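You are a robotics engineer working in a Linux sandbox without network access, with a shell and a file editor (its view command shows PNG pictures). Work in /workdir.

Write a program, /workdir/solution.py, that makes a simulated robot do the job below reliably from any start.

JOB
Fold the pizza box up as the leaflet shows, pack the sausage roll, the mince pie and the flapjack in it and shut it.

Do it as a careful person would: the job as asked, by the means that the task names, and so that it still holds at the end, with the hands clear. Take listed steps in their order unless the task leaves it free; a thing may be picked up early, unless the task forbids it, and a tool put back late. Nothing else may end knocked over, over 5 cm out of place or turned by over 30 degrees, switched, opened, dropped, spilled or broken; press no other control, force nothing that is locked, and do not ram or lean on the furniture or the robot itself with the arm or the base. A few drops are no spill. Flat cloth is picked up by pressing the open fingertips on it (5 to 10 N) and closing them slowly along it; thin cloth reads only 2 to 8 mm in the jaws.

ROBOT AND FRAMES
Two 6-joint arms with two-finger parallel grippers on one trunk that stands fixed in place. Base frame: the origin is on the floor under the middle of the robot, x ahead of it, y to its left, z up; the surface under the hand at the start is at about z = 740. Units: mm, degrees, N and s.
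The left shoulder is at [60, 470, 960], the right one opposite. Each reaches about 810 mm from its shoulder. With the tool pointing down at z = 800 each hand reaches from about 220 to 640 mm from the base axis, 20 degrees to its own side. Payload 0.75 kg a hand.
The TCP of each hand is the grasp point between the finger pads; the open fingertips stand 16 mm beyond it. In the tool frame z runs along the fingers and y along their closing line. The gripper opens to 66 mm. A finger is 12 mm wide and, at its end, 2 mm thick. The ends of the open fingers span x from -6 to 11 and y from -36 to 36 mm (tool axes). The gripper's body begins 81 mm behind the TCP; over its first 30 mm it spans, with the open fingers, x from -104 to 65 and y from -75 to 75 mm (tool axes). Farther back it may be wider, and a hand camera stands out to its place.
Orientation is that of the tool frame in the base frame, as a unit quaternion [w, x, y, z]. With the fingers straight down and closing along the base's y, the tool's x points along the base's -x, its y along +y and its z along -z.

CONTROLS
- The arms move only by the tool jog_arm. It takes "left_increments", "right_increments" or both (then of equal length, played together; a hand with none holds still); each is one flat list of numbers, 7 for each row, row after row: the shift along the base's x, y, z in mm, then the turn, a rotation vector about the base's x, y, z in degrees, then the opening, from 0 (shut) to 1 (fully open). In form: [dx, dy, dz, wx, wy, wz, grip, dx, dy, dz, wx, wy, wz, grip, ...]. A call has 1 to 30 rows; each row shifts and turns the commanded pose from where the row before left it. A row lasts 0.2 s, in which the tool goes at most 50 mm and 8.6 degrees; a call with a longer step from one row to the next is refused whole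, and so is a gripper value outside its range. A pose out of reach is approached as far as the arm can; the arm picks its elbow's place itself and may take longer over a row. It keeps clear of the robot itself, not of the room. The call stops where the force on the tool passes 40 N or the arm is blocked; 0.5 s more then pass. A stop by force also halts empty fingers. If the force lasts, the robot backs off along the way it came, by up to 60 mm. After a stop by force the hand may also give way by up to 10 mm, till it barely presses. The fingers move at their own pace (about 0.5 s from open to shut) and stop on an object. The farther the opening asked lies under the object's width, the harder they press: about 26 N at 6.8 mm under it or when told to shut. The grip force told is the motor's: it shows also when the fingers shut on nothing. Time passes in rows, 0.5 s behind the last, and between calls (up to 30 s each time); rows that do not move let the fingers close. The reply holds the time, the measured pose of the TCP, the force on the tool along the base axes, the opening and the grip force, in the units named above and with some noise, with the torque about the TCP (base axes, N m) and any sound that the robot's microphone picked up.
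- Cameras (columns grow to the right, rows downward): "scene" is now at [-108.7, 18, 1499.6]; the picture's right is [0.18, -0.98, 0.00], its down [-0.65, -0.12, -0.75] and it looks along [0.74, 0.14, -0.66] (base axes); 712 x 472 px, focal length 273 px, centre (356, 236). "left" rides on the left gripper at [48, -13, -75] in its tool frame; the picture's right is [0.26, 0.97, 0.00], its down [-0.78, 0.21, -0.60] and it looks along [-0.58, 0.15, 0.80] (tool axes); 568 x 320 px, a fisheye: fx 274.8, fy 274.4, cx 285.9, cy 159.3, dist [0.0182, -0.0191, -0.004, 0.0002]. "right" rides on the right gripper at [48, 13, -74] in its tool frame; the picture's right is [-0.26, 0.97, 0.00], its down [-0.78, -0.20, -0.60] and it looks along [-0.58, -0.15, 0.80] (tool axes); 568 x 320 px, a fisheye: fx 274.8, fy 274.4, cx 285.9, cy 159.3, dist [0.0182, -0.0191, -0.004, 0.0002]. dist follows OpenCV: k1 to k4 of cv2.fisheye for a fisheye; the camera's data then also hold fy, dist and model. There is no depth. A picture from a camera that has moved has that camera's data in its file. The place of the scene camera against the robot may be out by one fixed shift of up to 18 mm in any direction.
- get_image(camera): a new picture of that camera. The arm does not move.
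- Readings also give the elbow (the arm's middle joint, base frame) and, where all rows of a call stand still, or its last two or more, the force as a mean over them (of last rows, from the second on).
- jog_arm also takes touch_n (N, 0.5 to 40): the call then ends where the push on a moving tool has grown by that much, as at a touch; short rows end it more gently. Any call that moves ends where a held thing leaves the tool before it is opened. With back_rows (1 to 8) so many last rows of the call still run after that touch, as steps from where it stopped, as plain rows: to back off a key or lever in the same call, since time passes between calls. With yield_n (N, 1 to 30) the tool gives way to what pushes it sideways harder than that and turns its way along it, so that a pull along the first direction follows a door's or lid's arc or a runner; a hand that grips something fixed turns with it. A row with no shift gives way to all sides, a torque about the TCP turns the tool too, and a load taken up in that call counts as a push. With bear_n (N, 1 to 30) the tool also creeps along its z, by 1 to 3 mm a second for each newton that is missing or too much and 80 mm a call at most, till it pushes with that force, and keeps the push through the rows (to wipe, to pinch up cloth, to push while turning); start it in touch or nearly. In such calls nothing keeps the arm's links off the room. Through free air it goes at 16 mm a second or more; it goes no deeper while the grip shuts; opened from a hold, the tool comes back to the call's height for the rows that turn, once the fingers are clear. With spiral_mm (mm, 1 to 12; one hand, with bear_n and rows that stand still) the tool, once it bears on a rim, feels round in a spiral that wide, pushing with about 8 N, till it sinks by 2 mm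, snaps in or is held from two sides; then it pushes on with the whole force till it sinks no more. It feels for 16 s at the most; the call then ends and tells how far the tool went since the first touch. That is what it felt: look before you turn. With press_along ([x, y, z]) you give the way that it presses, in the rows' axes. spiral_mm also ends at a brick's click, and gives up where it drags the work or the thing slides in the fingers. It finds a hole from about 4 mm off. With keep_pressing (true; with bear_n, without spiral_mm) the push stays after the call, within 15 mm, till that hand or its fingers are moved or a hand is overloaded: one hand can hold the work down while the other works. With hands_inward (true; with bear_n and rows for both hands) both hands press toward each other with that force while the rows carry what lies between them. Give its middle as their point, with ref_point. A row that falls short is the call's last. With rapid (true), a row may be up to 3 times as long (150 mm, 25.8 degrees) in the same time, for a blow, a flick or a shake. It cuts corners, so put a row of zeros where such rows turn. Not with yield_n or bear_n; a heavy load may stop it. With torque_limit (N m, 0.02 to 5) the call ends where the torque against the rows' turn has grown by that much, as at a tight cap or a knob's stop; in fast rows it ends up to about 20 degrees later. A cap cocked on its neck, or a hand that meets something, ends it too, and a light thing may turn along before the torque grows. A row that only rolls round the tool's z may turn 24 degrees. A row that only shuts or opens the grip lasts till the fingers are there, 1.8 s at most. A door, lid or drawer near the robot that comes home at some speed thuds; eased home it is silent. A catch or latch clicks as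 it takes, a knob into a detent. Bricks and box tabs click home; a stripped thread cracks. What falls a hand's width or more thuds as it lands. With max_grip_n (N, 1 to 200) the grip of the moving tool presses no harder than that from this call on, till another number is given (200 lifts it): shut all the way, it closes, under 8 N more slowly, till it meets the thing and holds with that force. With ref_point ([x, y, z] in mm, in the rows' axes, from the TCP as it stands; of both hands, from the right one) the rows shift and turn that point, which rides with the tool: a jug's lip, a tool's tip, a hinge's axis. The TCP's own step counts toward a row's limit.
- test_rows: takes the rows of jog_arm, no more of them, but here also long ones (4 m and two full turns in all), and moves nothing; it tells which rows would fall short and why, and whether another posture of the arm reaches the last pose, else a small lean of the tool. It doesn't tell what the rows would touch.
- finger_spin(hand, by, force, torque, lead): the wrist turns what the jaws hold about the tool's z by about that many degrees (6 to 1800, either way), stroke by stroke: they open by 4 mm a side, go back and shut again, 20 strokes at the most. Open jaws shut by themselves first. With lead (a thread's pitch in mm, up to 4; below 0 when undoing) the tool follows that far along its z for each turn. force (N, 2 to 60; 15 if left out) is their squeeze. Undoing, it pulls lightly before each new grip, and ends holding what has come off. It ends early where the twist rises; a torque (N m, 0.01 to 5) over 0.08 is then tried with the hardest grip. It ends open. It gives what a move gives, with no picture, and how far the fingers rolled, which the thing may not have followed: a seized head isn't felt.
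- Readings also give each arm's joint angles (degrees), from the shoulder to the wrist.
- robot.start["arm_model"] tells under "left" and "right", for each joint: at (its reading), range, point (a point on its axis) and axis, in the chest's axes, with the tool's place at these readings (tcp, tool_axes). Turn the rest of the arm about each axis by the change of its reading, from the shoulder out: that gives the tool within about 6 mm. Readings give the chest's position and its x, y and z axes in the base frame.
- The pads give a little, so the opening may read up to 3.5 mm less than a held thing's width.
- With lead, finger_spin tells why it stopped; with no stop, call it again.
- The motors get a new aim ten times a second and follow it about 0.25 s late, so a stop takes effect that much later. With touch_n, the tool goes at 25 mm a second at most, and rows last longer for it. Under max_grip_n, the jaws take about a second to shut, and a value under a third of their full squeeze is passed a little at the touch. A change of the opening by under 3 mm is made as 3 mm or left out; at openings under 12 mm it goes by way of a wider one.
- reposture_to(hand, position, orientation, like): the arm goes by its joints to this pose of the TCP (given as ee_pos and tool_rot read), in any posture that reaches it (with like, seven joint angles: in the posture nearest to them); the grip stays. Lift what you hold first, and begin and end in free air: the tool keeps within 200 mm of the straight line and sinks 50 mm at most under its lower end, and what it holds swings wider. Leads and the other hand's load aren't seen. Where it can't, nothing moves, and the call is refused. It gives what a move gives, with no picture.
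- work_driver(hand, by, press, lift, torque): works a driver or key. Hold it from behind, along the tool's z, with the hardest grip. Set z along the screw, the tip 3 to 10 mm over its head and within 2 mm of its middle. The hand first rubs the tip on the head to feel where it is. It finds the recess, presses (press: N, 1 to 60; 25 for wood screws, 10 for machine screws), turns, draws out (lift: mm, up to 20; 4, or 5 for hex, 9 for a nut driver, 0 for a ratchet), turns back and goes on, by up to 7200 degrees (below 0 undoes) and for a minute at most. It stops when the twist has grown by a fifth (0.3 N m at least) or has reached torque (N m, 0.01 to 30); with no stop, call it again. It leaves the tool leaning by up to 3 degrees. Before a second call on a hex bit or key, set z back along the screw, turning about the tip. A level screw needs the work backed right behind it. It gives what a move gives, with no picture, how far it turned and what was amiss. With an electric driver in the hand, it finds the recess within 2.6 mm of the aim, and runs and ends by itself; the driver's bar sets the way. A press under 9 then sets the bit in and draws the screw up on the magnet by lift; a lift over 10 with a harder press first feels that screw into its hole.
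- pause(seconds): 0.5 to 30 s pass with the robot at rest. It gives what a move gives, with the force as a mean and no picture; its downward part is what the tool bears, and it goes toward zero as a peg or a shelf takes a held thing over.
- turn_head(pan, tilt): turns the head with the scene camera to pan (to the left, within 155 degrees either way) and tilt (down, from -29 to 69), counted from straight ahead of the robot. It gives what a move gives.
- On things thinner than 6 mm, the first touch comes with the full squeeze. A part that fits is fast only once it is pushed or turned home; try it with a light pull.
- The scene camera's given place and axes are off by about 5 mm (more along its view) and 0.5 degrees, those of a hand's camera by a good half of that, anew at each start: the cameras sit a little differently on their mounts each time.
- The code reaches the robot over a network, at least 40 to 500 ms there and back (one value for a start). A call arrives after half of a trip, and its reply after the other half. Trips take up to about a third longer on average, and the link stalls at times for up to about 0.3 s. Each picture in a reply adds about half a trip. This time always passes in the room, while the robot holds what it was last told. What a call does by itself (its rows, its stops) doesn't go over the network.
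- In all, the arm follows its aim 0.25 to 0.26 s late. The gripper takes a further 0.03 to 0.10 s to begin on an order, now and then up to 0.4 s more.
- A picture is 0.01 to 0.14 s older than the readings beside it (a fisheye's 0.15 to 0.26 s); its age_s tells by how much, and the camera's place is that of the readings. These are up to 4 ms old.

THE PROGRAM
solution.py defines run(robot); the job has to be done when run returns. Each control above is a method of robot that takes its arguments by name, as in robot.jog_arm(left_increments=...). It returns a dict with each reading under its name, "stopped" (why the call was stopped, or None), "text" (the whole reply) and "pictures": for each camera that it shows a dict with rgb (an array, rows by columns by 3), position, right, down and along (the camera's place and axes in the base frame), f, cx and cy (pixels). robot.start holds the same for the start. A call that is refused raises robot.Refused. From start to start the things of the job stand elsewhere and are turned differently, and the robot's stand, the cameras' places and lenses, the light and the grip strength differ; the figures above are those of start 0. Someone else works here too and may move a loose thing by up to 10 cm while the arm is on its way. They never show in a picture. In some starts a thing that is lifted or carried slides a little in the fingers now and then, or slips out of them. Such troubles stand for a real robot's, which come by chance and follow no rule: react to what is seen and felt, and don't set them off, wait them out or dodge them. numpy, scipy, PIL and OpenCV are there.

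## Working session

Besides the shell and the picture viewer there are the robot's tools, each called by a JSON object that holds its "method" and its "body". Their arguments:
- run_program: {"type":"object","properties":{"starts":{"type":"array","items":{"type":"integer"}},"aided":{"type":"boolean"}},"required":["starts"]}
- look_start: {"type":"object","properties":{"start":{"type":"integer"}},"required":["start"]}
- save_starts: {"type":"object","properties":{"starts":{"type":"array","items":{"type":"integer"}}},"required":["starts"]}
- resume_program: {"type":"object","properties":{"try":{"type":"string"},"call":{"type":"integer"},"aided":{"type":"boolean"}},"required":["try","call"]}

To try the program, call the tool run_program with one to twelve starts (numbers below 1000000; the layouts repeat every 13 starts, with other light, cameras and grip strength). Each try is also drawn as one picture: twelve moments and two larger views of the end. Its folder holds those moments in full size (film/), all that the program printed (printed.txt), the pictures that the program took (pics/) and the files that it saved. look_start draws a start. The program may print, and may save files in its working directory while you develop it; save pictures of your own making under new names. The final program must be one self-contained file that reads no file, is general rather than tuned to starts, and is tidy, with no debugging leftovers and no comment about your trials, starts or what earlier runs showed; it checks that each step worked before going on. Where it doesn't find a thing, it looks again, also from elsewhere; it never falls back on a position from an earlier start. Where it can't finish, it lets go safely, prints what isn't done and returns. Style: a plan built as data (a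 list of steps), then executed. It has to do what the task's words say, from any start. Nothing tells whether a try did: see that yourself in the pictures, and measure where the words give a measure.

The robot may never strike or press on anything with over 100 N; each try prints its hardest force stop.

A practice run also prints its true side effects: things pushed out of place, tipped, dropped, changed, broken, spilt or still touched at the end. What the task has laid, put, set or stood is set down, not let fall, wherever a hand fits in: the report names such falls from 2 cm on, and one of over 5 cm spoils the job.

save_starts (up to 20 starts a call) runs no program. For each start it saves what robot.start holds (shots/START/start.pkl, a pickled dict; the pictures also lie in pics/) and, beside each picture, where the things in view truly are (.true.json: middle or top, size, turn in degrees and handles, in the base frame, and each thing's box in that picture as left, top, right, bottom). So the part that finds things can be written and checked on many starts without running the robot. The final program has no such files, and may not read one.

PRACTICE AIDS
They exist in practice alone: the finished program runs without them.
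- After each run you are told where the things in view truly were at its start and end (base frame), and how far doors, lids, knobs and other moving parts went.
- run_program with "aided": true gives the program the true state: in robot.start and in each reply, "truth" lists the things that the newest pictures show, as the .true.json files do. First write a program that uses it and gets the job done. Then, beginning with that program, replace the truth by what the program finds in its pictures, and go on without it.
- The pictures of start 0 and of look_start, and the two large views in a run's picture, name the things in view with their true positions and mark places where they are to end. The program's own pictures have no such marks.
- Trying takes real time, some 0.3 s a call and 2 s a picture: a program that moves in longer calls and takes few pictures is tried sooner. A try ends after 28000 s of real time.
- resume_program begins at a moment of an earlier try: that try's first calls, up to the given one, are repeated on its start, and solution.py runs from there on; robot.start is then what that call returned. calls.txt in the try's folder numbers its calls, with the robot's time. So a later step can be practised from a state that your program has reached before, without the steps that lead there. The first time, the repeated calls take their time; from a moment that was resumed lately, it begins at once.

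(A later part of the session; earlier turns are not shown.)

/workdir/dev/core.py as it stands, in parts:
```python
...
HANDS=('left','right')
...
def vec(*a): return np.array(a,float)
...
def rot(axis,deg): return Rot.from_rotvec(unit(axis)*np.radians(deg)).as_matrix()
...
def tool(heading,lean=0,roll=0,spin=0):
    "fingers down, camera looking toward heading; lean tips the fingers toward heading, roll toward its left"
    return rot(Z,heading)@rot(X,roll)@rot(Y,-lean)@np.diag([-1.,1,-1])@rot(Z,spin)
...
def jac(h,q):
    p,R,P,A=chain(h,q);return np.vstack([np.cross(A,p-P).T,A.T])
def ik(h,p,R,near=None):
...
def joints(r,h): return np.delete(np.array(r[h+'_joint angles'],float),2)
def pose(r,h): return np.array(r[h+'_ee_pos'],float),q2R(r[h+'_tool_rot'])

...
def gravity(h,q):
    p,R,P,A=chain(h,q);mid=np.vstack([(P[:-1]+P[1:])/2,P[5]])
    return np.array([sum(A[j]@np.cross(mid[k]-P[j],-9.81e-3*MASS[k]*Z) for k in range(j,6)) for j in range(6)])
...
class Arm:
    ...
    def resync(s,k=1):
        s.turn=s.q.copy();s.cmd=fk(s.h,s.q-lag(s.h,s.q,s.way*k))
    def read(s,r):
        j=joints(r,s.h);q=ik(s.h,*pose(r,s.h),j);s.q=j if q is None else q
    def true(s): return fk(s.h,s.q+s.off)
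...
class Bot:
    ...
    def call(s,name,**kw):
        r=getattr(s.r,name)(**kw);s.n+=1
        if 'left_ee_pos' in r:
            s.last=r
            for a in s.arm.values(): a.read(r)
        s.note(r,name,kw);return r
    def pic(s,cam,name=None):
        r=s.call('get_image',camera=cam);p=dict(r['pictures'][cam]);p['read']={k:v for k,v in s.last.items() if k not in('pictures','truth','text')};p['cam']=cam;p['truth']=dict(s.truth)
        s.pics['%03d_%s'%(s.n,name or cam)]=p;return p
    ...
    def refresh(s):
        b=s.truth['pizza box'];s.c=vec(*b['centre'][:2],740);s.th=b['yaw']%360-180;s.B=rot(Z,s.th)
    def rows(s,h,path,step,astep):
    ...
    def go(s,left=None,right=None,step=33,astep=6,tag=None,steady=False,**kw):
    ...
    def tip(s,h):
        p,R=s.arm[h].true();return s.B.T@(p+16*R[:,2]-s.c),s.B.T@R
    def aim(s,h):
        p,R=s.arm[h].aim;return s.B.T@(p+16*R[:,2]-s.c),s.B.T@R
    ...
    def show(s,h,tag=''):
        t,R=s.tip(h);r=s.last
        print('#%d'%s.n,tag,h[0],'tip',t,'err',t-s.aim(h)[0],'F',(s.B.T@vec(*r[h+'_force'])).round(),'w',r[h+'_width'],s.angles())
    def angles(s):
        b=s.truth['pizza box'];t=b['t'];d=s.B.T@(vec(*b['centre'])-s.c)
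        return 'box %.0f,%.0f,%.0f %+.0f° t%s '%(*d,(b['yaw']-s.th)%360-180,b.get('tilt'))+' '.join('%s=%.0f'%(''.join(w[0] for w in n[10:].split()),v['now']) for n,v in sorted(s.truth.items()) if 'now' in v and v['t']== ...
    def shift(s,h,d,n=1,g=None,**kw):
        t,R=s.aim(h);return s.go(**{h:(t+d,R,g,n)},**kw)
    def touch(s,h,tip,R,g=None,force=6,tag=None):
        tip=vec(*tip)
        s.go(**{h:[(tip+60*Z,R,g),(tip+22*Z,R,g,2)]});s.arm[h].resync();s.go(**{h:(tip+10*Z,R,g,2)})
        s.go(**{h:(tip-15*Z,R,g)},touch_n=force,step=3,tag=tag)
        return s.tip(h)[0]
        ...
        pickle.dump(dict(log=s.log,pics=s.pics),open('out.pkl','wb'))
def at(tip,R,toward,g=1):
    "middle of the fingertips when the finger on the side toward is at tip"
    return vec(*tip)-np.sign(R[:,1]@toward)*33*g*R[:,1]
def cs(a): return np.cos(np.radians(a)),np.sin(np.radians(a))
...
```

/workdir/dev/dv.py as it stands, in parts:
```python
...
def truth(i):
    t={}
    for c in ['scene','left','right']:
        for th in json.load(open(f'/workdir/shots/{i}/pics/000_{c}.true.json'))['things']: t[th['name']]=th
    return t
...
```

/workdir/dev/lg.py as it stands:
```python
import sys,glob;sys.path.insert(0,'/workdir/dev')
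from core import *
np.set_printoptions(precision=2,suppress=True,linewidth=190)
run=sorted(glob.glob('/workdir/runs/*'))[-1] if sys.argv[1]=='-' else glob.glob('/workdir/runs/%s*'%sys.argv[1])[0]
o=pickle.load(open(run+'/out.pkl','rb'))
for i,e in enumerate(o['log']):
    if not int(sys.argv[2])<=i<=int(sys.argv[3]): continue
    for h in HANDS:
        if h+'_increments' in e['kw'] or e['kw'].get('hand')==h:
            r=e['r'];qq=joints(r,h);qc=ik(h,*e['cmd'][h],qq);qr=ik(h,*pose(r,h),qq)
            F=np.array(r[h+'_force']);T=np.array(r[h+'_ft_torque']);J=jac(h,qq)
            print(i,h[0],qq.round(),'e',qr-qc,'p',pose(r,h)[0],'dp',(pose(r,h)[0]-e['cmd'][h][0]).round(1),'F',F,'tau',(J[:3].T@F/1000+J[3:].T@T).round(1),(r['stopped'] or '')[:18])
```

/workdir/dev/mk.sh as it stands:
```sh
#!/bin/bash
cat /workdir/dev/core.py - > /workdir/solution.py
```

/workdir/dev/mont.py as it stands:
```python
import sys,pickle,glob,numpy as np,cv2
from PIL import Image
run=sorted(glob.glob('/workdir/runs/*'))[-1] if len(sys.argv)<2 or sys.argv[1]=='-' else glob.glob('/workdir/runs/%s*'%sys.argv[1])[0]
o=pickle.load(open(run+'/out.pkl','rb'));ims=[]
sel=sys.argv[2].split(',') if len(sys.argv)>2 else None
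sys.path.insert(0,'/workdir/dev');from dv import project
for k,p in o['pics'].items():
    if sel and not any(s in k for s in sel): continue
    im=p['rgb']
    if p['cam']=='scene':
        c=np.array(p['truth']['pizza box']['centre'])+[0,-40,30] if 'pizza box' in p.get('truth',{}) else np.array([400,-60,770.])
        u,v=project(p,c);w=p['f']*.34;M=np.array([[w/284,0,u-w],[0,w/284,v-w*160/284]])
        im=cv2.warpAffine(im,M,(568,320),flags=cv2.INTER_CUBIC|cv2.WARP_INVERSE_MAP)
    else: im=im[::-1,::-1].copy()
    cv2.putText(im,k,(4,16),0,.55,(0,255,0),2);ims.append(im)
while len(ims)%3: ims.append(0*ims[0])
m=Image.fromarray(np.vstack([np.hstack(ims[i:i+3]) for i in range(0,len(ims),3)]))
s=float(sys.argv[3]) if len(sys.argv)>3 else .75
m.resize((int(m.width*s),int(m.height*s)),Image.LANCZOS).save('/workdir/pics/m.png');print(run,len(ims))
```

{"method": "run_program", "body": {"starts": [4], "aided": true}}

```text
start 4: the program ran to its end; ended at 22 s after 17 calls; force stops 0; side effects: bake box is still touched; picture: runs/013_start4/film.png
truly, at the start (base frame, mm): pizza box middle [397.0, -62.0, 742.0], turned 180.0 degrees; sausage roll middle [317.0, 378.0, 759.0], turned -167.0 degrees; pizza box inside top [397.0, -63.0, 743.0], turned 180.0 degrees; mince pie middle [330.0, 294.0, 759.0], turned -171.0 degrees; flapjack middle [343.0, 210.0, 757.0], turned -176.0 degrees; pizza box right front ear middle [294.0, 51.0, 742.0], turned to 0.0 degrees (shut 90.0, open 0.0); pizza box right side middle [293.0, -61.0, 742.0], turned to -0.0 degrees (shut 90.0, open 0.0); pizza box front wall middle [398.0, 48.0, 742.0], turned to -0.0 degrees (shut 90.0, open 0.0); pizza box wall top middle [398.0, 74.0, 742.0], turned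 to 0.0 degrees (shut 90.0, open 0.0); pizza box inner wall middle [398.0, 99.0, 742.0], turned to 0.0 degrees (shut 90.0, open 0.0); slate board middle [330.0, 294.0, 744.0], turned -171.0 degrees; pizza box right back ear middle [293.0, -170.0, 742.0], turned to -0.0 degrees (shut 90.0, open 0.0); pizza box back wall middle [397.0, -171.0, 742.0], turned to -0.0 degrees (shut 90.0, open 0.0); pizza box left front ear middle [502.0, 49.0, 742.0], turned to 0.0 degrees (shut 90.0, open 0.0); pizza box left side middle [501.0, -62.0, 742.0], turned to -0.0 degrees (shut 90.0, open 0.0); pizza box left back ear middle [501.0, -171.0, 742.0], turned to -0.0 degrees (shut 90.0, open 0.0)
truly, at the end (base frame, mm): pizza box middle [428.0, -66.0, 741.0], turned 179.0 degrees; sausage roll middle [317.0, 378.0, 759.0], turned -167.0 degrees; pizza box inside top [428.0, -68.0, 743.0], turned 179.0 degrees; mince pie middle [330.0, 294.0, 759.0], turned -171.0 degrees; flapjack middle [343.0, 210.0, 757.0], turned -176.0 degrees; pizza box front wall middle [430.0, 43.0, 742.0], turned to 0.0 degrees (shut 90.0, open 0.0); pizza box right side middle [324.0, -65.0, 742.0], turned to 0.7 degrees (shut 90.0, open 0.0); pizza box right back ear middle [322.0, -173.0, 742.0], turned to 0.0 degrees (shut 90.0, open 0.0); pizza box wall top middle [431.0, 69.0, 742.0], turned to -0.0 degrees (shut 90.0, open 0.0); pizza box inner wall middle [431.0, 94.0, 742.0], turned to -0.0 degrees (shut 90.0, open 0.0); pizza box back wall middle [426.0, -176.0, 741.0], turned to -0.0 degrees (shut 90.0, open 0.0); pizza box right front ear middle [326.0, 47.0, 742.0], turned to 0.0 degrees (shut 90.0, open 0.0); pizza box left side middle [532.0, -68.0, 742.0], turned to 0.0 degrees (shut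 90.0, open 0.0); pizza box right lid wing middle [330.0, -281.0, 742.0], turned to 0.0 degrees (shut 90.0, open 0.0); pizza box lid middle [425.0, -280.0, 741.0], turned to -0.0 degrees (shut 90.0, open 0.0); pizza box left back ear middle [530.0, -177.0, 742.0], turned to 0.0 degrees (shut 90.0, open 0.0)
truly, parts that move: pizza box right front ear turns from 90 (shut) to 0 (open) degrees: 0 at the start, 0 to 0 on the way, 0 at the end; pizza box right side turns from 90 (shut) to 0 (open) degrees: -0 at the start, -0 to 0.7 on the way, 0.7 at the end; pizza box front wall turns from 90 (shut) to 0 (open) degrees: -0 at the start, -0 to -0 on the way, 0 at the end; pizza box wall top turns from 90 (shut) to 0 (open) degrees: 0 at the start, 0 to 0 on the way, -0 at the end; pizza box inner wall turns from 90 (shut) to 0 (open) degrees: 0 at the start, 0 to 0 on the way, -0 at the end; pizza box right back ear turns from 90 (shut) to 0 (open) degrees: -0 at the start, -0 to -0 on the way, 0 at the end; pizza box back wall turns from 90 (shut) to 0 (open) degrees: -0 at the start, -0 to -0 on the way, -0 at the end; pizza box left front ear turns from 90 (shut) to 0 (open) degrees: 0 at the start, 0 to 0 on the way, 0 at the end
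#5 hold l tip [ 7.9 37.   5.7] err [ 3.4 -2.8  5. ] F [-6.  6. 12.] w 66.0 box 5,-5,1 +0° t0 
#6 drag l tip [45.9 31.8  4.5] err [-3.6 -7.9  3.8] F [-8.  4.  9.] w 66.0 box 33,-15,1 -3° t0 
#9 touch r tip [-96.3 -45.1   8.4] err [0.1 0.  0. ] F [-0. -1.  2.] w 66.0 box 1,0,1 +0° t0 
z0 1.5651269357395572
#11 drag l tip [ 8.4 51.3  4.8] err [ 4.9 -4.2  6.1] F [ 8. -7.  0.] w 66.0 box -1,4,1 +0° t0 
#11  r tip [-96.3 -45.1   8.4] err [0.1 0.1 0. ] F [-0. -0.  1.] w 66.0 box -1,4,1 +0° t0 
#12 drag l tip [ 3.1 55.4  5.1] err [ 9.5 -0.2  6.5] F [ 9. -7.  1.] w 66.0 box -5,8,1 +1° t0 
#12  r tip [-96.3 -45.1   8.4] err [0.1 0.1 0. ] F [-0. -1.  1.] w 66.0 box -5,8,1 +1° t0 
u0 -124.06946106652617
#14 16 r tip [-81.2 -43.   16.4] err [ 3.1  2.  -2.7] F [-0.  1. -6.] w 66.0 box 3,3,1 +1° t0 
#16 30 r tip [-76.  -43.   24.4] err [ 3.7  2.  -3. ] F [-1.  0. -6.] w 66.0 box 3,3,1 +1° t0
```

```bash
cd /workdir; dev/mk.sh <<'E'
def exp(b):
    b.go(right=((-60,-200,160),tool(80,10)),left=((0,160,160),tool(-80,30)))
    R=tool(90,10,-2.5);v=0;h='right'
    t=b.touch(h,(-101,v,3),R,1,tag='touch');b.pic(h)
    b.shift(h,-5*Z,2,tag='press',steady=True)
    p,_=b.aim(h)
    b.go(right=(p,R,.45,1),max_grip_n=8,steady=True);b.go(right=(p,R,.45,4),tag='close',steady=True);b.pic(h);print(b.last['right_grasp_force'])
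    w=b.last['right_width'];piv=p+X*w/2
    for a in (8,16,24):
        Ra=rot(Y,a)@R
        b.go(right=(piv-rot(Y,a)@X*w/2,Ra,.45,3),tag=a,steady=True);b.pic(h);print(b.last['right_grasp_force'])
    b.go(right=(piv-rot(Y,a)@X*w/2,Ra,.2,5),tag='more',steady=True);b.pic(h)
E
```

```text
(no output)
```

{"method": "run_program", "body": {"starts": [4], "aided": true}}

```text
start 4: the program ran to its end; ended at 24 s after 17 calls; force stops 0; side effects: bake box is still touched; picture: runs/014_start4/film.png
truly, at the start (base frame, mm): pizza box middle [397.0, -62.0, 742.0], turned 180.0 degrees; sausage roll middle [317.0, 378.0, 759.0], turned -167.0 degrees; pizza box inside top [397.0, -63.0, 743.0], turned 180.0 degrees; mince pie middle [330.0, 294.0, 759.0], turned -171.0 degrees; flapjack middle [343.0, 210.0, 757.0], turned -176.0 degrees; pizza box right front ear middle [294.0, 51.0, 742.0], turned to 0.0 degrees (shut 90.0, open 0.0); pizza box right side middle [293.0, -61.0, 742.0], turned to -0.0 degrees (shut 90.0, open 0.0); pizza box front wall middle [398.0, 48.0, 742.0], turned to -0.0 degrees (shut 90.0, open 0.0); pizza box wall top middle [398.0, 74.0, 742.0], turned to 0.0 degrees (shut 90.0, open 0.0); pizza box inner wall middle [398.0, 99.0, 742.0], turned to 0.0 degrees (shut 90.0, open 0.0); slate board middle [330.0, 294.0, 744.0], turned -171.0 degrees; pizza box right back ear middle [293.0, -170.0, 742.0], turned to -0.0 degrees (shut 90.0, open 0.0); pizza box back wall middle [397.0, -171.0, 742.0], turned to -0.0 degrees (shut 90.0, open 0.0); pizza box left front ear middle [502.0, 49.0, 742.0], turned to 0.0 degrees (shut 90.0, open 0.0); pizza box left side middle [501.0, -62.0, 742.0], turned to -0.0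 degrees (shut 90.0, open 0.0); pizza box left back ear middle [501.0, -171.0, 742.0], turned to -0.0 degrees (shut 90.0, open 0.0)
truly, at the end (base frame, mm): pizza box middle [391.0, -56.0, 741.0], turned -180.0 degrees; sausage roll middle [317.0, 378.0, 759.0], turned -167.0 degrees; pizza box inside top [391.0, -58.0, 743.0], turned -180.0 degrees; mince pie middle [330.0, 294.0, 759.0], turned -171.0 degrees; flapjack middle [343.0, 210.0, 757.0], turned -176.0 degrees; pizza box right side middle [287.0, -56.0, 742.0], turned to 0.0 degrees (shut 90.0, open 0.0); pizza box right back ear middle [287.0, -165.0, 742.0], turned to 0.0 degrees (shut 90.0, open 0.0); pizza box right front ear middle [286.0, 55.0, 742.0], turned to 0.0 degrees (shut 90.0, open 0.0); pizza box back wall middle [391.0, -165.0, 741.0], turned to -0.0 degrees (shut 90.0, open 0.0); pizza box front wall middle [390.0, 53.0, 742.0], turned to 0.0 degrees (shut 90.0, open 0.0); pizza box wall top middle [390.0, 79.0, 742.0], turned to -0.0 degrees (shut 90.0, open 0.0); pizza box inner wall middle [390.0, 105.0, 742.0], turned to -0.0 degrees (shut 90.0, open 0.0); pizza box left side middle [495.0, -56.0, 742.0], turned to 0.0 degrees (shut 90.0, open 0.0); pizza box left back ear middle [495.0, -164.0, 742.0], turned to 0.0 degrees (shut 90.0, open 0.0); pizza box right lid wing middle [297.0, -273.0, 742.0], turned to 0.0 degrees (shut 90.0, open 0.0); pizza box left front ear middle [494.0, 56.0, 742.0], turned to 0.0 degrees (shut 90.0, open 0.0)
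truly, parts that move: pizza box right front ear turns from 90 (shut) to 0 (open) degrees: 0 at the start, 0 to 0 on the way, 0 at the end; pizza box right side turns from 90 (shut) to 0 (open) degrees: -0 at the start, -0 to 9.8 on the way, 0 at the end; pizza box front wall turns from 90 (shut) to 0 (open) degrees: -0 at the start, -0 to -0 on the way, 0 at the end; pizza box wall top turns from 90 (shut) to 0 (open) degrees: 0 at the start, 0 to 0 on the way, -0 at the end; pizza box inner wall turns from 90 (shut) to 0 (open) degrees: 0 at the start, 0 to 0 on the way, -0 at the end; pizza box right back ear turns from 90 (shut) to 0 (open) degrees: -0 at the start, -0 to -0 on the way, 0 at the end; pizza box back wall turns from 90 (shut) to 0 (open) degrees: -0 at the start, -0 to -0 on the way, -0 at the end; pizza box left front ear turns from 90 (shut) to 0 (open) degrees: 0 at the start, 0 to 0 on the way, 0 at the end
#4 touch r tip [-97.8   0.9   2.8] err [-0.  0.  0.] F [-1. -2.  1.] w 66.0 box 1,2,1 -1° t0 
#6 press r tip [-94.9   4.    2.8] err [2.8 3.1 5. ] F [ -6. -10.  16.] w 65.4 box 4,5,1 -1° t0 
#8 close r tip [-92.    5.4   2.7] err [5.7 4.6 4.9] F [-4. -7. 14.] w 57.9 box 4,5,1 -1° t0 
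6.4
#10 8 r tip [-91.8   4.7   6.7] err [5.6 3.8 4.9] F [-7. -9. 15.] w 57.6 box 4,5,1 -1° t0 rs=10
5.5
#12 16 r tip [-86.7   3.9   9.3] err [9.9 3.1 3.5] F [-1. -3.  7.] w 42.0 box 1,6,1 -1° t0 
0.2
#14 24 r tip [-86.2   2.1  10.3] err [9.  1.2 0.7] F [-3. -6.  6.] w 30.3 box -4,5,1 +0° t0 
0.2
#16 more r tip [-88.7   3.5   8.4] err [ 6.6  2.6 -1.1] F [1. 1. 2.] w 15.6 box -6,6,2 +0° t0
```

```bash
cd /workdir; python dev/mont.py - "" .8
```

```text
/workdir/runs/014_start4 6
```

View /workdir/pics/m.png

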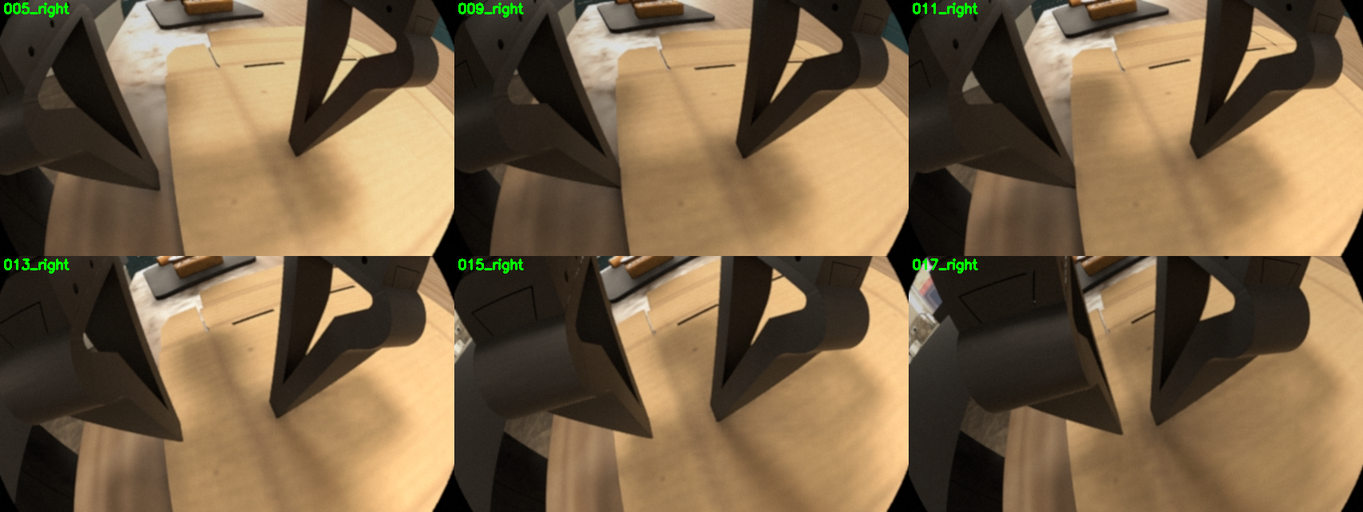

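```bash
cd /workdir; dev/mk.sh <<'E'
def exp(b):
    b.go(right=((-60,-200,160),tool(80,10)),left=((0,160,160),tool(-80,30)))
    h='right'
    for depth,gn,seq in ((8,14,(4,8,8,8,10,12,14,16,18,20,24,28)),):
        b.refresh()
        R=tool(90,5,-2.5);v=0
        t=b.touch(h,(-101,v,3),R,1,tag='touch')
        b.shift(h,-depth*Z,2,tag='press',steady=True)
        p,_=b.aim(h)
        b.go(right=(p,R,0,1),max_grip_n=gn,steady=True);b.go(right=(p,R,0,2),tag='close',steady=True);b.pic(h);print(b.last['right_grasp_force'])
        w=b.last['right_width'];piv=p+X*w/2
        for a in seq:
            Ra=rot(Y,a)@R
            b.go(right=(piv-rot(Y,a)@X*w/2,Ra,0,1),tag=a,steady=True);print(b.last['right_grasp_force'],b.last['t'],b.truth['pizza box right side']['now'])
            if b.last['right_width']<35: break
        b.pic(h)
E
```

```text
(no output)
```

{"method": "run_program", "body": {"starts": [4], "aided": true}}

```text
start 4: the program ran to its end; ended at 15 s after 11 calls; force stops 1, the hardest at 40 N; side effects: none; picture: runs/015_start4/film.png
truly, at the start (base frame, mm): pizza box middle [397.0, -62.0, 742.0], turned 180.0 degrees; sausage roll middle [317.0, 378.0, 759.0], turned -167.0 degrees; pizza box inside top [397.0, -63.0, 743.0], turned 180.0 degrees; mince pie middle [330.0, 294.0, 759.0], turned -171.0 degrees; flapjack middle [343.0, 210.0, 757.0], turned -176.0 degrees; pizza box right front ear middle [294.0, 51.0, 742.0], turned to 0.0 degrees (shut 90.0, open 0.0); pizza box right side middle [293.0, -61.0, 742.0], turned to -0.0 degrees (shut 90.0, open 0.0); pizza box front wall middle [398.0, 48.0, 742.0], turned to -0.0 degrees (shut 90.0, open 0.0); pizza box wall top middle [398.0, 74.0, 742.0],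 turned to 0.0 degrees (shut 90.0, open 0.0); pizza box inner wall middle [398.0, 99.0, 742.0], turned to 0.0 degrees (shut 90.0, open 0.0); slate board middle [330.0, 294.0, 744.0], turned -171.0 degrees; pizza box right back ear middle [293.0, -170.0, 742.0], turned to -0.0 degrees (shut 90.0, open 0.0); pizza box back wall middle [397.0, -171.0, 742.0], turned to -0.0 degrees (shut 90.0, open 0.0); pizza box left front ear middle [502.0, 49.0, 742.0], turned to 0.0 degrees (shut 90.0, open 0.0); pizza box left side middle [501.0, -62.0, 742.0], turned to -0.0 degrees (shut 90.0, open 0.0); pizza box left back ear middle [501.0, -171.0, 742.0], turned to -0.0 degrees (shut 90.0, open 0.0)
truly, at the end (base frame, mm): pizza box middle [399.0, -61.0, 742.0], turned 179.0 degrees; sausage roll middle [317.0, 378.0, 759.0], turned -167.0 degrees; pizza box inside top [399.0, -63.0, 743.0], turned 179.0 degrees; mince pie middle [330.0, 294.0, 759.0], turned -171.0 degrees; flapjack middle [343.0, 210.0, 757.0], turned -176.0 degrees; pizza box right side middle [295.0, -59.0, 741.0], turned to 0.0 degrees (shut 90.0, open 0.0); pizza box right back ear middle [294.0, -168.0, 742.0], turned to 0.0 degrees (shut 90.0, open 0.0); pizza box right front ear middle [297.0, 52.0, 742.0], turned to 0.0 degrees (shut 90.0, open 0.0); pizza box back wall middle [397.0, -170.0, 742.0], turned to 0.0 degrees (shut 90.0, open 0.0); pizza box front wall middle [401.0, 48.0, 742.0], turned to 0.0 degrees (shut 90.0, open 0.0); pizza box wall top middle [402.0, 74.0, 742.0], turned to -0.0 degrees (shut 90.0, open 0.0); pizza box inner wall middle [402.0, 100.0, 742.0], turned to 0.0 degrees (shut 90.0, open 0.0); pizza box left side middle [504.0, -63.0, 742.0], turned to 0.0 degrees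 (shut 90.0, open 0.0); pizza box right lid wing middle [301.0, -276.0, 742.0], turned to 0.0 degrees (shut 90.0, open 0.0); pizza box left front ear middle [505.0, 49.0, 742.0], turned to 0.0 degrees (shut 90.0, open 0.0); pizza box left back ear middle [501.0, -171.0, 742.0], turned to 0.0 degrees (shut 90.0, open 0.0)
truly, parts that move: pizza box right front ear turns from 90 (shut) to 0 (open) degrees: 0 at the start, 0 to 0 on the way, 0 at the end; pizza box right side turns from 90 (shut) to 0 (open) degrees: -0 at the start, -0 to 0.7 on the way, 0 at the end; pizza box front wall turns from 90 (shut) to 0 (open) degrees: -0 at the start, -0 to -0 on the way, 0 at the end; pizza box wall top turns from 90 (shut) to 0 (open) degrees: 0 at the start, 0 to 0 on the way, -0 at the end; pizza box inner wall turns from 90 (shut) to 0 (open) degrees: 0 at the start, 0 to 0 on the way, 0 at the end; pizza box right back ear turns from 90 (shut) to 0 (open) degrees: -0 at the start, -0 to -0 on the way, 0 at the end; pizza box back wall turns from 90 (shut) to 0 (open) degrees: -0 at the start, -0 to -0 on the way, 0 at the end; pizza box left front ear turns from 90 (shut) to 0 (open) degrees: 0 at the start, 0 to 0 on the way, 0 at the end
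#4 touch r tip [-98.6   3.7   2.3] err [0.1 0.2 0. ] F [-1. -2. -0.] w 66.0 box 0,0,2 +0° t0 
  #5 stopped in row 2 (right hand): the force on the tool passed its limit at 40 N (the readings are from after the stop); the commanded pose is now the measured one
#5 press r tip [-98.3   5.    2.3] err [0. 0. 0.] F [-1.  0.  2.] w 66.0 box 1,1,1 +0° t0 
#7 close r tip [-99.1   6.9   2.6] err [-0.8  1.9  0.3] F [-3. -5.  8.] w 42.3 box 4,1,1 -1° t0 
10.4
#9 4 r tip [-99.3   7.1   4. ] err [-1.1  2.1  0.2] F [-4. -6.  4.] w 36.0 box 6,1,1 -1° t0 
0.1 13.7 0.0
#10 8 r tip [-95.2   6.    4.7] err [ 2.9  1.  -0.5] F [-3. -6.  5.] w 20.1 box 3,1,2 -1° t0 
0.1 14.5 -0.0
```

```bash
cd /workdir; dev/mk.sh <<'E'
def raw(b,h,rows,tag='',**kw):
    flat=[float(x) for r in rows for x in (*(b.B@vec(*r[0])),*(b.B@vec(*r[1])),r[2])]
    r=b.call('jog_arm',**{h+'_increments':flat},**kw);a=b.arm[h];a.aim=a.true();a.resync();a.grip=rows[-1][2]
    extra=[l for l in r['text'].split('\n') if not l.startswith(('t:','left_','right_','chest','head pan','left joints allow','right joints allow','stops so far')) and l.strip()]
    b.show(h,tag);print('    ',r['t'],r[h+'_grasp_force'],r[h+'_ft_torque'],' / '.join(extra)[:300])
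O=(0,0,0)
def exp(b):
    b.go(right=((-60,-200,160),tool(80,10)),left=((0,160,160),tool(-80,30)))
    h='right'
    R=tool(90,5,-2.5);v=0
    t=b.touch(h,(-101,v,3),R,1,tag='touch')
    raw(b,h,[(O,O,1)]*5,'bear',bear_n=15,keep_pressing=True)
    raw(b,h,[(O,O,0)]*3,'close',bear_n=15,max_grip_n=14,keep_pressing=True)
    b.pic(h)
    for k in range(8):
        t,R=b.tip(h);w=b.last['right_width']
        raw(b,h,[(O,(0,4,0),0)],'roll',bear_n=15,ref_point=[float(x) for x in b.B@(16*R[:,2]+R[:,1]*np.sign(R[0,1])*w/2)],keep_pressing=True)
        if b.last['right_width']<30: break
    b.pic(h)
E
```

```text
(no output)
```

{"method": "run_program", "body": {"starts": [4], "aided": true}}

```text
start 4: the program ran to its end; ended at 18 s after 9 calls; force stops 0; side effects: bake box right side is still touched; picture: runs/016_start4/film.png
truly, at the start (base frame, mm): pizza box middle [397.0, -62.0, 742.0], turned 180.0 degrees; sausage roll middle [317.0, 378.0, 759.0], turned -167.0 degrees; pizza box inside top [397.0, -63.0, 743.0], turned 180.0 degrees; mince pie middle [330.0, 294.0, 759.0], turned -171.0 degrees; flapjack middle [343.0, 210.0, 757.0], turned -176.0 degrees; pizza box right front ear middle [294.0, 51.0, 742.0], turned to 0.0 degrees (shut 90.0, open 0.0); pizza box right side middle [293.0, -61.0, 742.0], turned to -0.0 degrees (shut 90.0, open 0.0); pizza box front wall middle [398.0, 48.0, 742.0], turned to -0.0 degrees (shut 90.0, open 0.0); pizza box wall top middle [398.0, 74.0, 742.0], turned to 0.0 degrees (shut 90.0, open 0.0); pizza box inner wall middle [398.0, 99.0, 742.0], turned to 0.0 degrees (shut 90.0, open 0.0); slate board middle [330.0, 294.0, 744.0], turned -171.0 degrees; pizza box right back ear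 middle [293.0, -170.0, 742.0], turned to -0.0 degrees (shut 90.0, open 0.0); pizza box back wall middle [397.0, -171.0, 742.0], turned to -0.0 degrees (shut 90.0, open 0.0); pizza box left front ear middle [502.0, 49.0, 742.0], turned to 0.0 degrees (shut 90.0, open 0.0); pizza box left side middle [501.0, -62.0, 742.0], turned to -0.0 degrees (shut 90.0, open 0.0); pizza box left back ear middle [501.0, -171.0, 742.0], turned to -0.0 degrees (shut 90.0, open 0.0)
truly, at the end (base frame, mm): pizza box middle [415.0, -60.0, 741.0], turned 177.0 degrees; sausage roll middle [317.0, 378.0, 759.0], turned -167.0 degrees; pizza box inside top [415.0, -62.0, 743.0], turned 177.0 degrees; mince pie middle [330.0, 294.0, 759.0], turned -171.0 degrees; flapjack middle [343.0, 210.0, 757.0], turned -176.0 degrees; pizza box right side middle [311.0, -55.0, 741.0], turned to -0.0 degrees (shut 90.0, open 0.0); pizza box right back ear middle [306.0, -164.0, 742.0], turned to 0.1 degrees (shut 90.0, open 0.0); pizza box right front ear middle [316.0, 56.0, 742.0], turned to 0.0 degrees (shut 90.0, open 0.0); pizza box back wall middle [410.0, -169.0, 742.0], turned to 0.0 degrees (shut 90.0, open 0.0); pizza box front wall middle [420.0, 49.0, 742.0], turned to 0.0 degrees (shut 90.0, open 0.0); pizza box inner wall middle [423.0, 100.0, 742.0], turned to 0.0 degrees (shut 90.0, open 0.0); pizza box wall top middle [421.0, 75.0, 742.0], turned to -0.0 degrees (shut 90.0, open 0.0); pizza box right lid wing middle [310.0, -272.0, 742.0], turned to 0.0 degrees (shut 90.0, open 0.0); pizza box left side middle [519.0, -65.0, 742.0], turned to 0.0 degrees (shut 90.0, open 0.0); pizza box left front ear middle [524.0, 46.0, 742.0], turned to 0.0 degrees (shut 90.0, open 0.0); pizza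 box lid middle [405.0, -273.0, 742.0], turned to -0.0 degrees (shut 90.0, open 0.0)
truly, parts that move: pizza box right front ear turns from 90 (shut) to 0 (open) degrees: 0 at the start, 0 to 0 on the way, 0 at the end; pizza box right side turns from 90 (shut) to 0 (open) degrees: -0 at the start, -0 to -0 on the way, -0 at the end; pizza box front wall turns from 90 (shut) to 0 (open) degrees: -0 at the start, -0 to -0 on the way, 0 at the end; pizza box wall top turns from 90 (shut) to 0 (open) degrees: 0 at the start, 0 to 0 on the way, -0 at the end; pizza box inner wall turns from 90 (shut) to 0 (open) degrees: 0 at the start, 0 to 0 on the way, 0 at the end; pizza box right back ear turns from 90 (shut) to 0 (open) degrees: -0 at the start, -0 to 0.1 on the way, 0.1 at the end; pizza box back wall turns from 90 (shut) to 0 (open) degrees: -0 at the start, -0 to -0 on the way, 0 at the end; pizza box left front ear turns from 90 (shut) to 0 (open) degrees: 0 at the start, 0 to 0 on the way, 0 at the end
#4 touch r tip [-98.4   3.2   2.3] err [0.1 0.2 0. ] F [-1. -2.  0.] w 66.0 box 0,0,2 +0° t0 
#5 bear r tip [-98.2   3.5   2.2] err [0. 0. 0.] F [ -6. -11.  17.] w 66.0 box 0,0,2 +0° t0 
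     11.0 0.3 [-0.27, 0.6, 0.31] 
#6 close r tip [-101.4   11.5    3.6] err [0. 0. 0.] F [-4. -2. 10.] w 13.2 box 17,1,1 -3° t0 
     17.1 8.4 [-0.11, 0.06, -0.12] 
#8 roll r tip [-98.9  12.9   4. ] err [0. 0. 0.] F [-5. -6. 16.] w 4.2 box 18,2,1 -3° t0 
     18.1 3.9 [-0.35, 0.17, -0.01]
```

```bash
cd /workdir; python - <<'E'
s=open('dev/core.py').read()
s=s.replace('''def at(tip''','''O=(0,0,0)
def raw(b,h,rows,tag=None,**kw):
    flat=[float(x) for r in rows for x in (*(b.B@vec(*r[0])),*(b.B@vec(*r[1])),r[2])]
    r=b.call('jog_arm',**{h+'_increments':flat},**kw);a=b.arm[h];a.aim=a.true();a.resync();a.grip=rows[-1][2]
    extra=[l for l in r['text'].split('\\n') if not l.startswith(('t:','left_','right_','chest','head pan','left joints allow','right joints allow','stops so far')) and l.strip()]
    if tag is not None: b.show(h,tag)
    if extra: print('    ',' / '.join(extra)[:300])
def at(tip''')
s=s.replace("'w',r[h+'_width'],s.angles())","'w',r[h+'_width'],r[h+'_grasp_force'],s.angles())")
open('dev/core.py','w').write(s)
E
dev/mk.sh <<'E'
def exp(b):
    b.go(right=((-60,-200,160),tool(80,10)),left=((0,160,160),tool(-80,30)))
    b.touch('left',(-10,40,7),tool(-75,35),.3)
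    raw(b,'left',[(O,O,.3)]*3+[((8,0,0),O,.3)]*5,'drag',bear_n=15,keep_pressing=True);b.refresh()
    R=tool(90,5,-10);v=-50;h='right'
    W=lambda u,z,n=1:(at((u,v,z),R,-X),R,1,n)
    t=b.touch(h,W(-132,2)[0],R,1,tag='touch');z0=t[2]-W(0,0)[0][2];print('z0',z0)
    b.pic('right')
    for k in range(8):
        raw(b,'left',[((-5,0,0),O,.3)]*1,'drag',bear_n=15,keep_pressing=True);b.show(h)
        if b.tip(h)[0][0]<t[0]-1: break
    b.pic('right');b.refresh()
    u0=b.tip(h)[0][0]-W(0,0)[0][0];print('u0',u0)
    def arc(a,r): return W(u0+45-r*cs(a)[0],z0+r*cs(a)[1])
    for a in (1,6,12,18,24,30,40,50):
        b.go(right=[arc(a,37)],tag=a,step=3)
        if a in (12,30): b.pic(h)
        if a>20 and b.truth['pizza box right side']['now']<5: return
    b.show('left')
    for top in (60,90,120,150):
        b.go(right=[arc(a,36) for a in np.arange(30,top+1,5)],tag=top);b.pic('right')
        b.go(right=[arc(a,36) for a in np.arange(top,0,-10)]);print(b.angles())
    b.call('pause',seconds=20);print(b.angles())
E
```

```text
(no output)
```

{"method": "run_program", "body": {"starts": [4], "aided": true}}

```text
start 4: the program ran to its end; ended at 29 s after 24 calls; force stops 0; side effects: bake box is still touched; picture: runs/017_start4/film.png
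truly, at the start (base frame, mm): pizza box middle [397.0, -62.0, 742.0], turned 180.0 degrees; sausage roll middle [317.0, 378.0, 759.0], turned -167.0 degrees; pizza box inside top [397.0, -63.0, 743.0], turned 180.0 degrees; mince pie middle [330.0, 294.0, 759.0], turned -171.0 degrees; flapjack middle [343.0, 210.0, 757.0], turned -176.0 degrees; pizza box right front ear middle [294.0, 51.0, 742.0], turned to 0.0 degrees (shut 90.0, open 0.0); pizza box right side middle [293.0, -61.0, 742.0], turned to -0.0 degrees (shut 90.0, open 0.0); pizza box front wall middle [398.0, 48.0, 742.0], turned to -0.0 degrees (shut 90.0, open 0.0); pizza box wall top middle [398.0, 74.0, 742.0], turned to 0.0 degrees (shut 90.0, open 0.0); pizza box inner wall middle [398.0, 99.0, 742.0], turned to 0.0 degrees (shut 90.0, open 0.0); slate board middle [330.0, 294.0, 744.0], turned -171.0 degrees; pizza box right back ear middle [293.0, -170.0, 742.0], turned to -0.0 degrees (shut 90.0, open 0.0); pizza box back wall middle [397.0, -171.0, 742.0], turned to -0.0 degrees (shut 90.0, open 0.0); pizza box left front ear middle [502.0, 49.0, 742.0], turned to 0.0 degrees (shut 90.0, open 0.0); pizza box left side middle [501.0, -62.0, 742.0], turned to -0.0 degrees (shut 90.0, open 0.0); pizza box left back ear middle [501.0, -171.0, 742.0], turned to -0.0 degrees (shut 90.0, open 0.0)
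truly, at the end (base frame, mm): pizza box middle [434.0, -92.0, 741.0], turned 178.0 degrees; sausage roll middle [317.0, 378.0, 759.0], turned -167.0 degrees; pizza box inside top [434.0, -93.0, 743.0], turned 178.0 degrees; mince pie middle [330.0, 294.0, 759.0], turned -171.0 degrees; flapjack middle [343.0, 210.0, 757.0], turned -176.0 degrees; pizza box front wall middle [438.0, 18.0, 742.0], turned to 0.0 degrees (shut 90.0, open 0.0); pizza box right side middle [330.0, -87.0, 742.0], turned to 0.0 degrees (shut 90.0, open 0.0); pizza box right back ear middle [326.0, -196.0, 742.0], turned to 0.0 degrees (shut 90.0, open 0.0); pizza box wall top middle [440.0, 43.0, 742.0], turned to -0.0 degrees (shut 90.0, open 0.0); pizza box inner wall middle [441.0, 69.0, 742.0], turned to -0.0 degrees (shut 90.0, open 0.0); pizza box right front ear middle [335.0, 24.0, 742.0], turned to 0.0 degrees (shut 90.0, open 0.0); pizza box back wall middle [430.0, -201.0, 741.0], turned to 0.0 degrees (shut 90.0, open 0.0); pizza box left side middle [538.0, -96.0, 742.0], turned to 0.1 degrees (shut 90.0, open 0.0); pizza box left front ear middle [543.0, 16.0, 742.0], turned to 0.0 degrees (shut 90.0, open 0.0); pizza box right lid wing middle [331.0, -304.0, 742.0], turned to 0.0 degrees (shut 90.0, open 0.0); pizza box lid middle [425.0, -305.0, 741.0], turned to -0.0 degrees (shut 90.0, open 0.0)
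truly, parts that move: pizza box right front ear turns from 90 (shut) to 0 (open) degrees: 0 at the start, 0 to 0 on the way, 0 at the end; pizza box right side turns from 90 (shut) to 0 (open) degrees: -0 at the start, -0 to -0 on the way, 0 at the end; pizza box front wall turns from 90 (shut) to 0 (open) degrees: -0 at the start, -0 to -0 on the way, 0 at the end; pizza box wall top turns from 90 (shut) to 0 (open) degrees: 0 at the start, 0 to 0 on the way, -0 at the end; pizza box inner wall turns from 90 (shut) to 0 (open) degrees: 0 at the start, 0 to 0 on the way, -0 at the end; pizza box right back ear turns from 90 (shut) to 0 (open) degrees: -0 at the start, -0 to -0 on the way, 0 at the end; pizza box back wall turns from 90 (shut) to 0 (open) degrees: -0 at the start, -0 to -0 on the way, 0 at the end; pizza box left front ear turns from 90 (shut) to 0 (open) degrees: 0 at the start, 0 to 0 on the way, 0 at the end
#5 drag l tip [27.8 13.9  2.8] err [0. 0. 0.] F [-8.  7. 13.] w 20.4 1.5 box 30,-26,1 -2° t0 
#8 touch r tip [-96.  -49.    6.5] err [0.1 0.1 0. ] F [-0. -1.  2.] w 65.7 0.0 box 7,-3,1 +0° t0 
z0 0.7268291977311154
#10 drag l tip [ 3.6 36.8  2.7] err [0. 0. 0.] F [ 0. -2. 14.] w 20.4 1.6 box 7,-3,1 +0° t0 
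#10  r tip [-96.  -49.    6.5] err [0.1 0.1 0. ] F [ 0. -0.  1.] w 66.0 0.1 box 7,-3,1 +0° t0 
#11 drag l tip [ 3.5 36.7  2.8] err [0. 0. 0.] F [ 0. -0. 16.] w 20.4 1.7 box 7,-4,1 +0° t0 
#11  r tip [-95.5 -49.1   6.6] err [ 0.7 -0.   0.1] F [ 0.  0. -0.] w 66.0 0.0 box 7,-4,1 +0° t0 
#12 drag l tip [ 3.5 36.6  2.8] err [0. 0. 0.] F [ 1. -0. 16.] w 20.4 0.9 box 7,-4,1 +0° t0 
#12  r tip [-95.4 -49.1   6.6] err [0.8 0.  0.1] F [-0. -1. -0.] w 66.0 0.0 box 7,-4,1 +0° t0 
#13 drag l tip [ 3.4 36.4  3. ] err [0. 0. 0.] F [ 4. -3. 14.] w 20.1 0.1 box 7,-4,1 +0° t0 
#13  r tip [-95.4 -49.    6.6] err [0.7 0.1 0.1] F [-0. -1.  1.] w 66.0 0.1 box 7,-4,1 +0° t0 
#14 drag l tip [ 3.3 36.5  3. ] err [0. 0. 0.] F [ 5. -2. 15.] w 19.8 0.1 box 7,-4,1 +0° t0 
#14  r tip [-95.4 -49.    6.7] err [0.7 0.1 0.2] F [ 0. -2.  0.] w 66.0 0.1 box 7,-4,1 +0° t0 
#15 drag l tip [ 3.1 36.3  3.2] err [0. 0. 0.] F [ 6. -2. 15.] w 19.8 0.0 box 7,-4,1 +0° t0 
#15  r tip [-95.4 -49.    6.7] err [0.7 0.1 0.2] F [-1.  0. -0.] w 66.0 0.0 box 7,-4,1 +0° t0 
#16 drag l tip [ 2.8 36.   3.3] err [0. 0. 0.] F [ 8. -4. 14.] w 19.5 0.1 box 7,-4,1 +0° t0 
#16  r tip [-95.4 -49.    6.7] err [0.7 0.1 0.2] F [ 1.  0. -0.] w 66.0 0.1 box 7,-4,1 +0° t0 
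#17 drag l tip [ 2.8 36.   3.3] err [0. 0. 0.] F [ 7. -2. 16.] w 19.5 0.0 box 7,-4,1 +0° t0 
#17  r tip [-95.4 -49.    6.7] err [0.7 0.1 0.2] F [ 0. -1. -0.] w 66.0 0.1 box 7,-4,1 +0° t0 
u0 -135.0750478352301
#19 1 r tip [-102.1  -44.4    6.2] err [-7.6  5.6 -0.9] F [-12. -10.  15.] w 66.0 0.7 box 0,0,1 +0° t0 
#20 6 r tip [-91.3 -44.9   9.2] err [ 3.1  5.1 -1.1] F [ 2.  5. -4.] w 66.0 0.0 box 0,0,1 +0° t0 
#21 12 r tip [-90.5 -45.4  11.4] err [ 3.2  4.6 -2.7] F [ 0.  1. -7.] w 66.0 0.0 box 0,0,1 +0° t0 
#23 18 r tip [-89.5 -46.   14.9] err [ 3.3  4.  -3. ] F [ 1.  1. -6.] w 66.0 0.0 box 0,0,1 +0° t0 
#24 24 r tip [-88.3 -46.7  18.3] err [ 3.1  3.3 -3.2] F [ 0.  0. -5.] w 66.0 0.1 box 0,0,1 +0° t0
```

```bash
cd /workdir; cat > dev/kid.py <<'E'
import sys,glob;sys.path.insert(0,'/workdir/dev')
from core import *
np.set_printoptions(precision=3,suppress=True,linewidth=190)
E=[];T=[];G=[]
for run in ('009','011','012','013','014'):
  for d in glob.glob('/workdir/runs/%s*'%run):
    o=pickle.load(open(d+'/out.pkl','rb'))
    for i,e in enumerate(o['log']):
        for h in HANDS:
            if h+'_increments' in e['kw'] and not e['r']['stopped'] and 'cmd' in e:
                r=e['r'];qq=joints(r,h);qc=ik(h,*e['cmd'][h],qq);qr=ik(h,*pose(r,h),qq)
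                if qc is None or qr is None: continue
                J=jac(h,qq);T.append(J[:3].T@np.array(r[h+'_force'])/1000+J[3:].T@np.array(r[h+'_ft_torque']));E.append(qr-qc);G.append(gravity(h,qq))
E,T,G=map(np.array,(E,T,G));print(len(E))
from scipy.optimize import least_squares
for j in range(6):
    A=np.c_[T[:,j],G[:,j]] if j in(1,2) else T[:,[j]]
    x=least_squares(lambda x:A@x-E[:,j],np.zeros(A.shape[1]),loss='cauchy',f_scale=.05).x
    print(j+1,'deg/Nm',x,'res',np.median(np.abs(A@x-E[:,j])),'tau range',T[:,j].min(),T[:,j].max(),'k Nm/rad',57.3/x[0])
E
python dev/kid.py; python dev/lg.py 012 8 14;python dev/lg.py 013 4 14
```

```text
95
1 deg/Nm [0.053] res 0.14261772736762918 tau range -2.1459988786783826 2.2836902833084847 k Nm/rad 1078.511217215798
2 deg/Nm [0.035 0.049] res 0.40219079497969945 tau range -9.840411469595225 2.7777114868609076 k Nm/rad 1635.4785740101245
3 deg/Nm [0.199 0.177] res 0.19233008845269062 tau range -7.678424663086955 5.688906785896704 k Nm/rad 287.6241535927775
4 deg/Nm [0.8] res 0.33738526890463644 tau range -0.3676984751837831 0.9301054204107545 k Nm/rad 71.61173425907837
5 deg/Nm [-0.006] res 0.26915882603746455 tau range -2.383713509410469 3.225870216061354 k Nm/rad -10216.330181308505
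6 deg/Nm [3.817] res 0.43247150690225045 tau range -0.2719658524803108 0.24716342396606933 k Nm/rad 15.011636531148618
8 r [ 62.  26. 117. -36.  20.   2.] e [-0.04  0.25 -0.04  0.72  0.09 -0.56] p [ 301.8 -104.6  780.6] dp [-0.8 -1.  -2.1] F [-0.1  1.5  3.5] tau [ 0.3 -1.6 -1.3 -0.  -0.2  0.1] 
9 r [ 62.  28. 117. -40.  18.   5.] e [-0.02 -2.05  0.19  3.55  1.75 -3.64] p [ 301.5 -104.9  770. ] dp [ 0.5 -1.6 12.5] F [-0.5 -0.6  2.3] tau [ 0.  -0.6  0.  -0.   0.2 -0. ] stopped in row 6 (
11 r [ 62.  28. 117. -41.  18.   4.] e [ 1.74 -0.22  1.38 -3.28 -0.29  2.83] p [ 301.9 -103.3  770.3] dp [-12.6   0.5  -2.8] F [-16.9 -19.4  24.8] tau [ 1.8 -5.   5.7  0.6  2.7 -0.3] 
13 r [ 60.  28. 115. -37.  20.   1.] e [ 0.41  2.36  0.36 -1.83 -0.5   2.33] p [ 315.4 -103.   778. ] dp [ -5.6  -4.9 -19. ] F [ 0.2  0.6 -6.8] tau [ 0.2  2.8  1.3  0.1 -0.  -0. ] 
4 l [ 49.  44.  93.  71.  14. -87.] e [-0.2  -1.18  0.83 -2.84  0.67  3.64] p [406.2   3.4 766.5] dp [-2.   3.1  5.6] F [ 3.1 -4.  -1.7] tau [-0.1 -0.1 -1.4  0.1 -0.5 -0. ] stopped in row 7 (
5 l [ 49.  44.  92.  71.  14. -87.] e [ 0.02  0.21  0.46  1.59  0.19 -0.94] p [409.6   0.7 766.4] dp [-2.9  1.4 -3.9] F [-6.4  5.8 12.2] tau [ 1.  -5.4 -0.9  0.1  0.7 -0. ] 
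6 l [ 46.  49.  82.  59.  20. -77.] e [0.91 0.41 0.29 0.25 0.08 0.51] p [447.7  -8.3 767.6] dp [-10.   -4.3  -6. ] F [-8.5  4.2  9. ] tau [ 2.3 -3.8 -0.   0.3  1.2  0.1] 
7 r [ 58.  27. 112. -14.  25. -22.] e [ 0.39  1.61 -0.73 -1.18  0.7   1.58] p [ 314.8 -107.1  781.8] dp [-1.5 -0.8 -9.6] F [-0.3 -0.2  3.4] tau [-0.  -1.3 -0.6  0.   0.   0.1] 
8 r [ 57.  28. 113. -14.  22. -22.] e [-0.07  0.25  0.04 -0.23 -0.05  0.29] p [ 318.3 -108.8  777.5] dp [ 0.2 -1.2 -2. ] F [0.3 1.4 3.6] tau [ 0.2 -1.7 -1.3  0.1 -0.3  0.1] 
9 r [ 57.  29. 113. -15.  21. -22.] e [-0.11 -1.79  0.11  0.49  1.87 -0.69] p [ 318.5 -108.8  766.2] dp [ 1.1 -1.7 11.5] F [-0.2 -0.5  2.2] tau [ 0.1 -0.8 -0.2 -0.1  0.  -0.1] stopped in row 6 (
11 l [ 46.  48.  84.  62.  18. -80.] e [ 0.01  0.45 -0.15  0.82  0.44 -0.25] p [445.8  -3.3 767.3] dp [-1.9 -0.7 -3.5] F [ 7.5 -7.   0. ] tau [-0.7 -1.9 -3.5  0.4 -1.  -0. ] 
12 l [ 46.  47.  86.  65.  17. -82.] e [-0.6   0.38 -0.11  0.98  0.55 -0.35] p [440.5   1.9 767.1] dp [ 2.8  3.2 -2.9] F [ 8.5 -7.5  1.2] tau [-1.1 -2.9 -4.4  0.5 -1.2  0. ] 
14 r [ 56.  30. 110. -13.  23. -25.] e [ 0.12  2.36  0.59 -1.23 -1.41  1.48] p [ 329.7 -101.   774.2] dp [ -3.9  -5.3 -20. ] F [-0.4  0.6 -5.9] tau [ 0.4  2.4  1.2  0.1  0.  -0.1] 
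```

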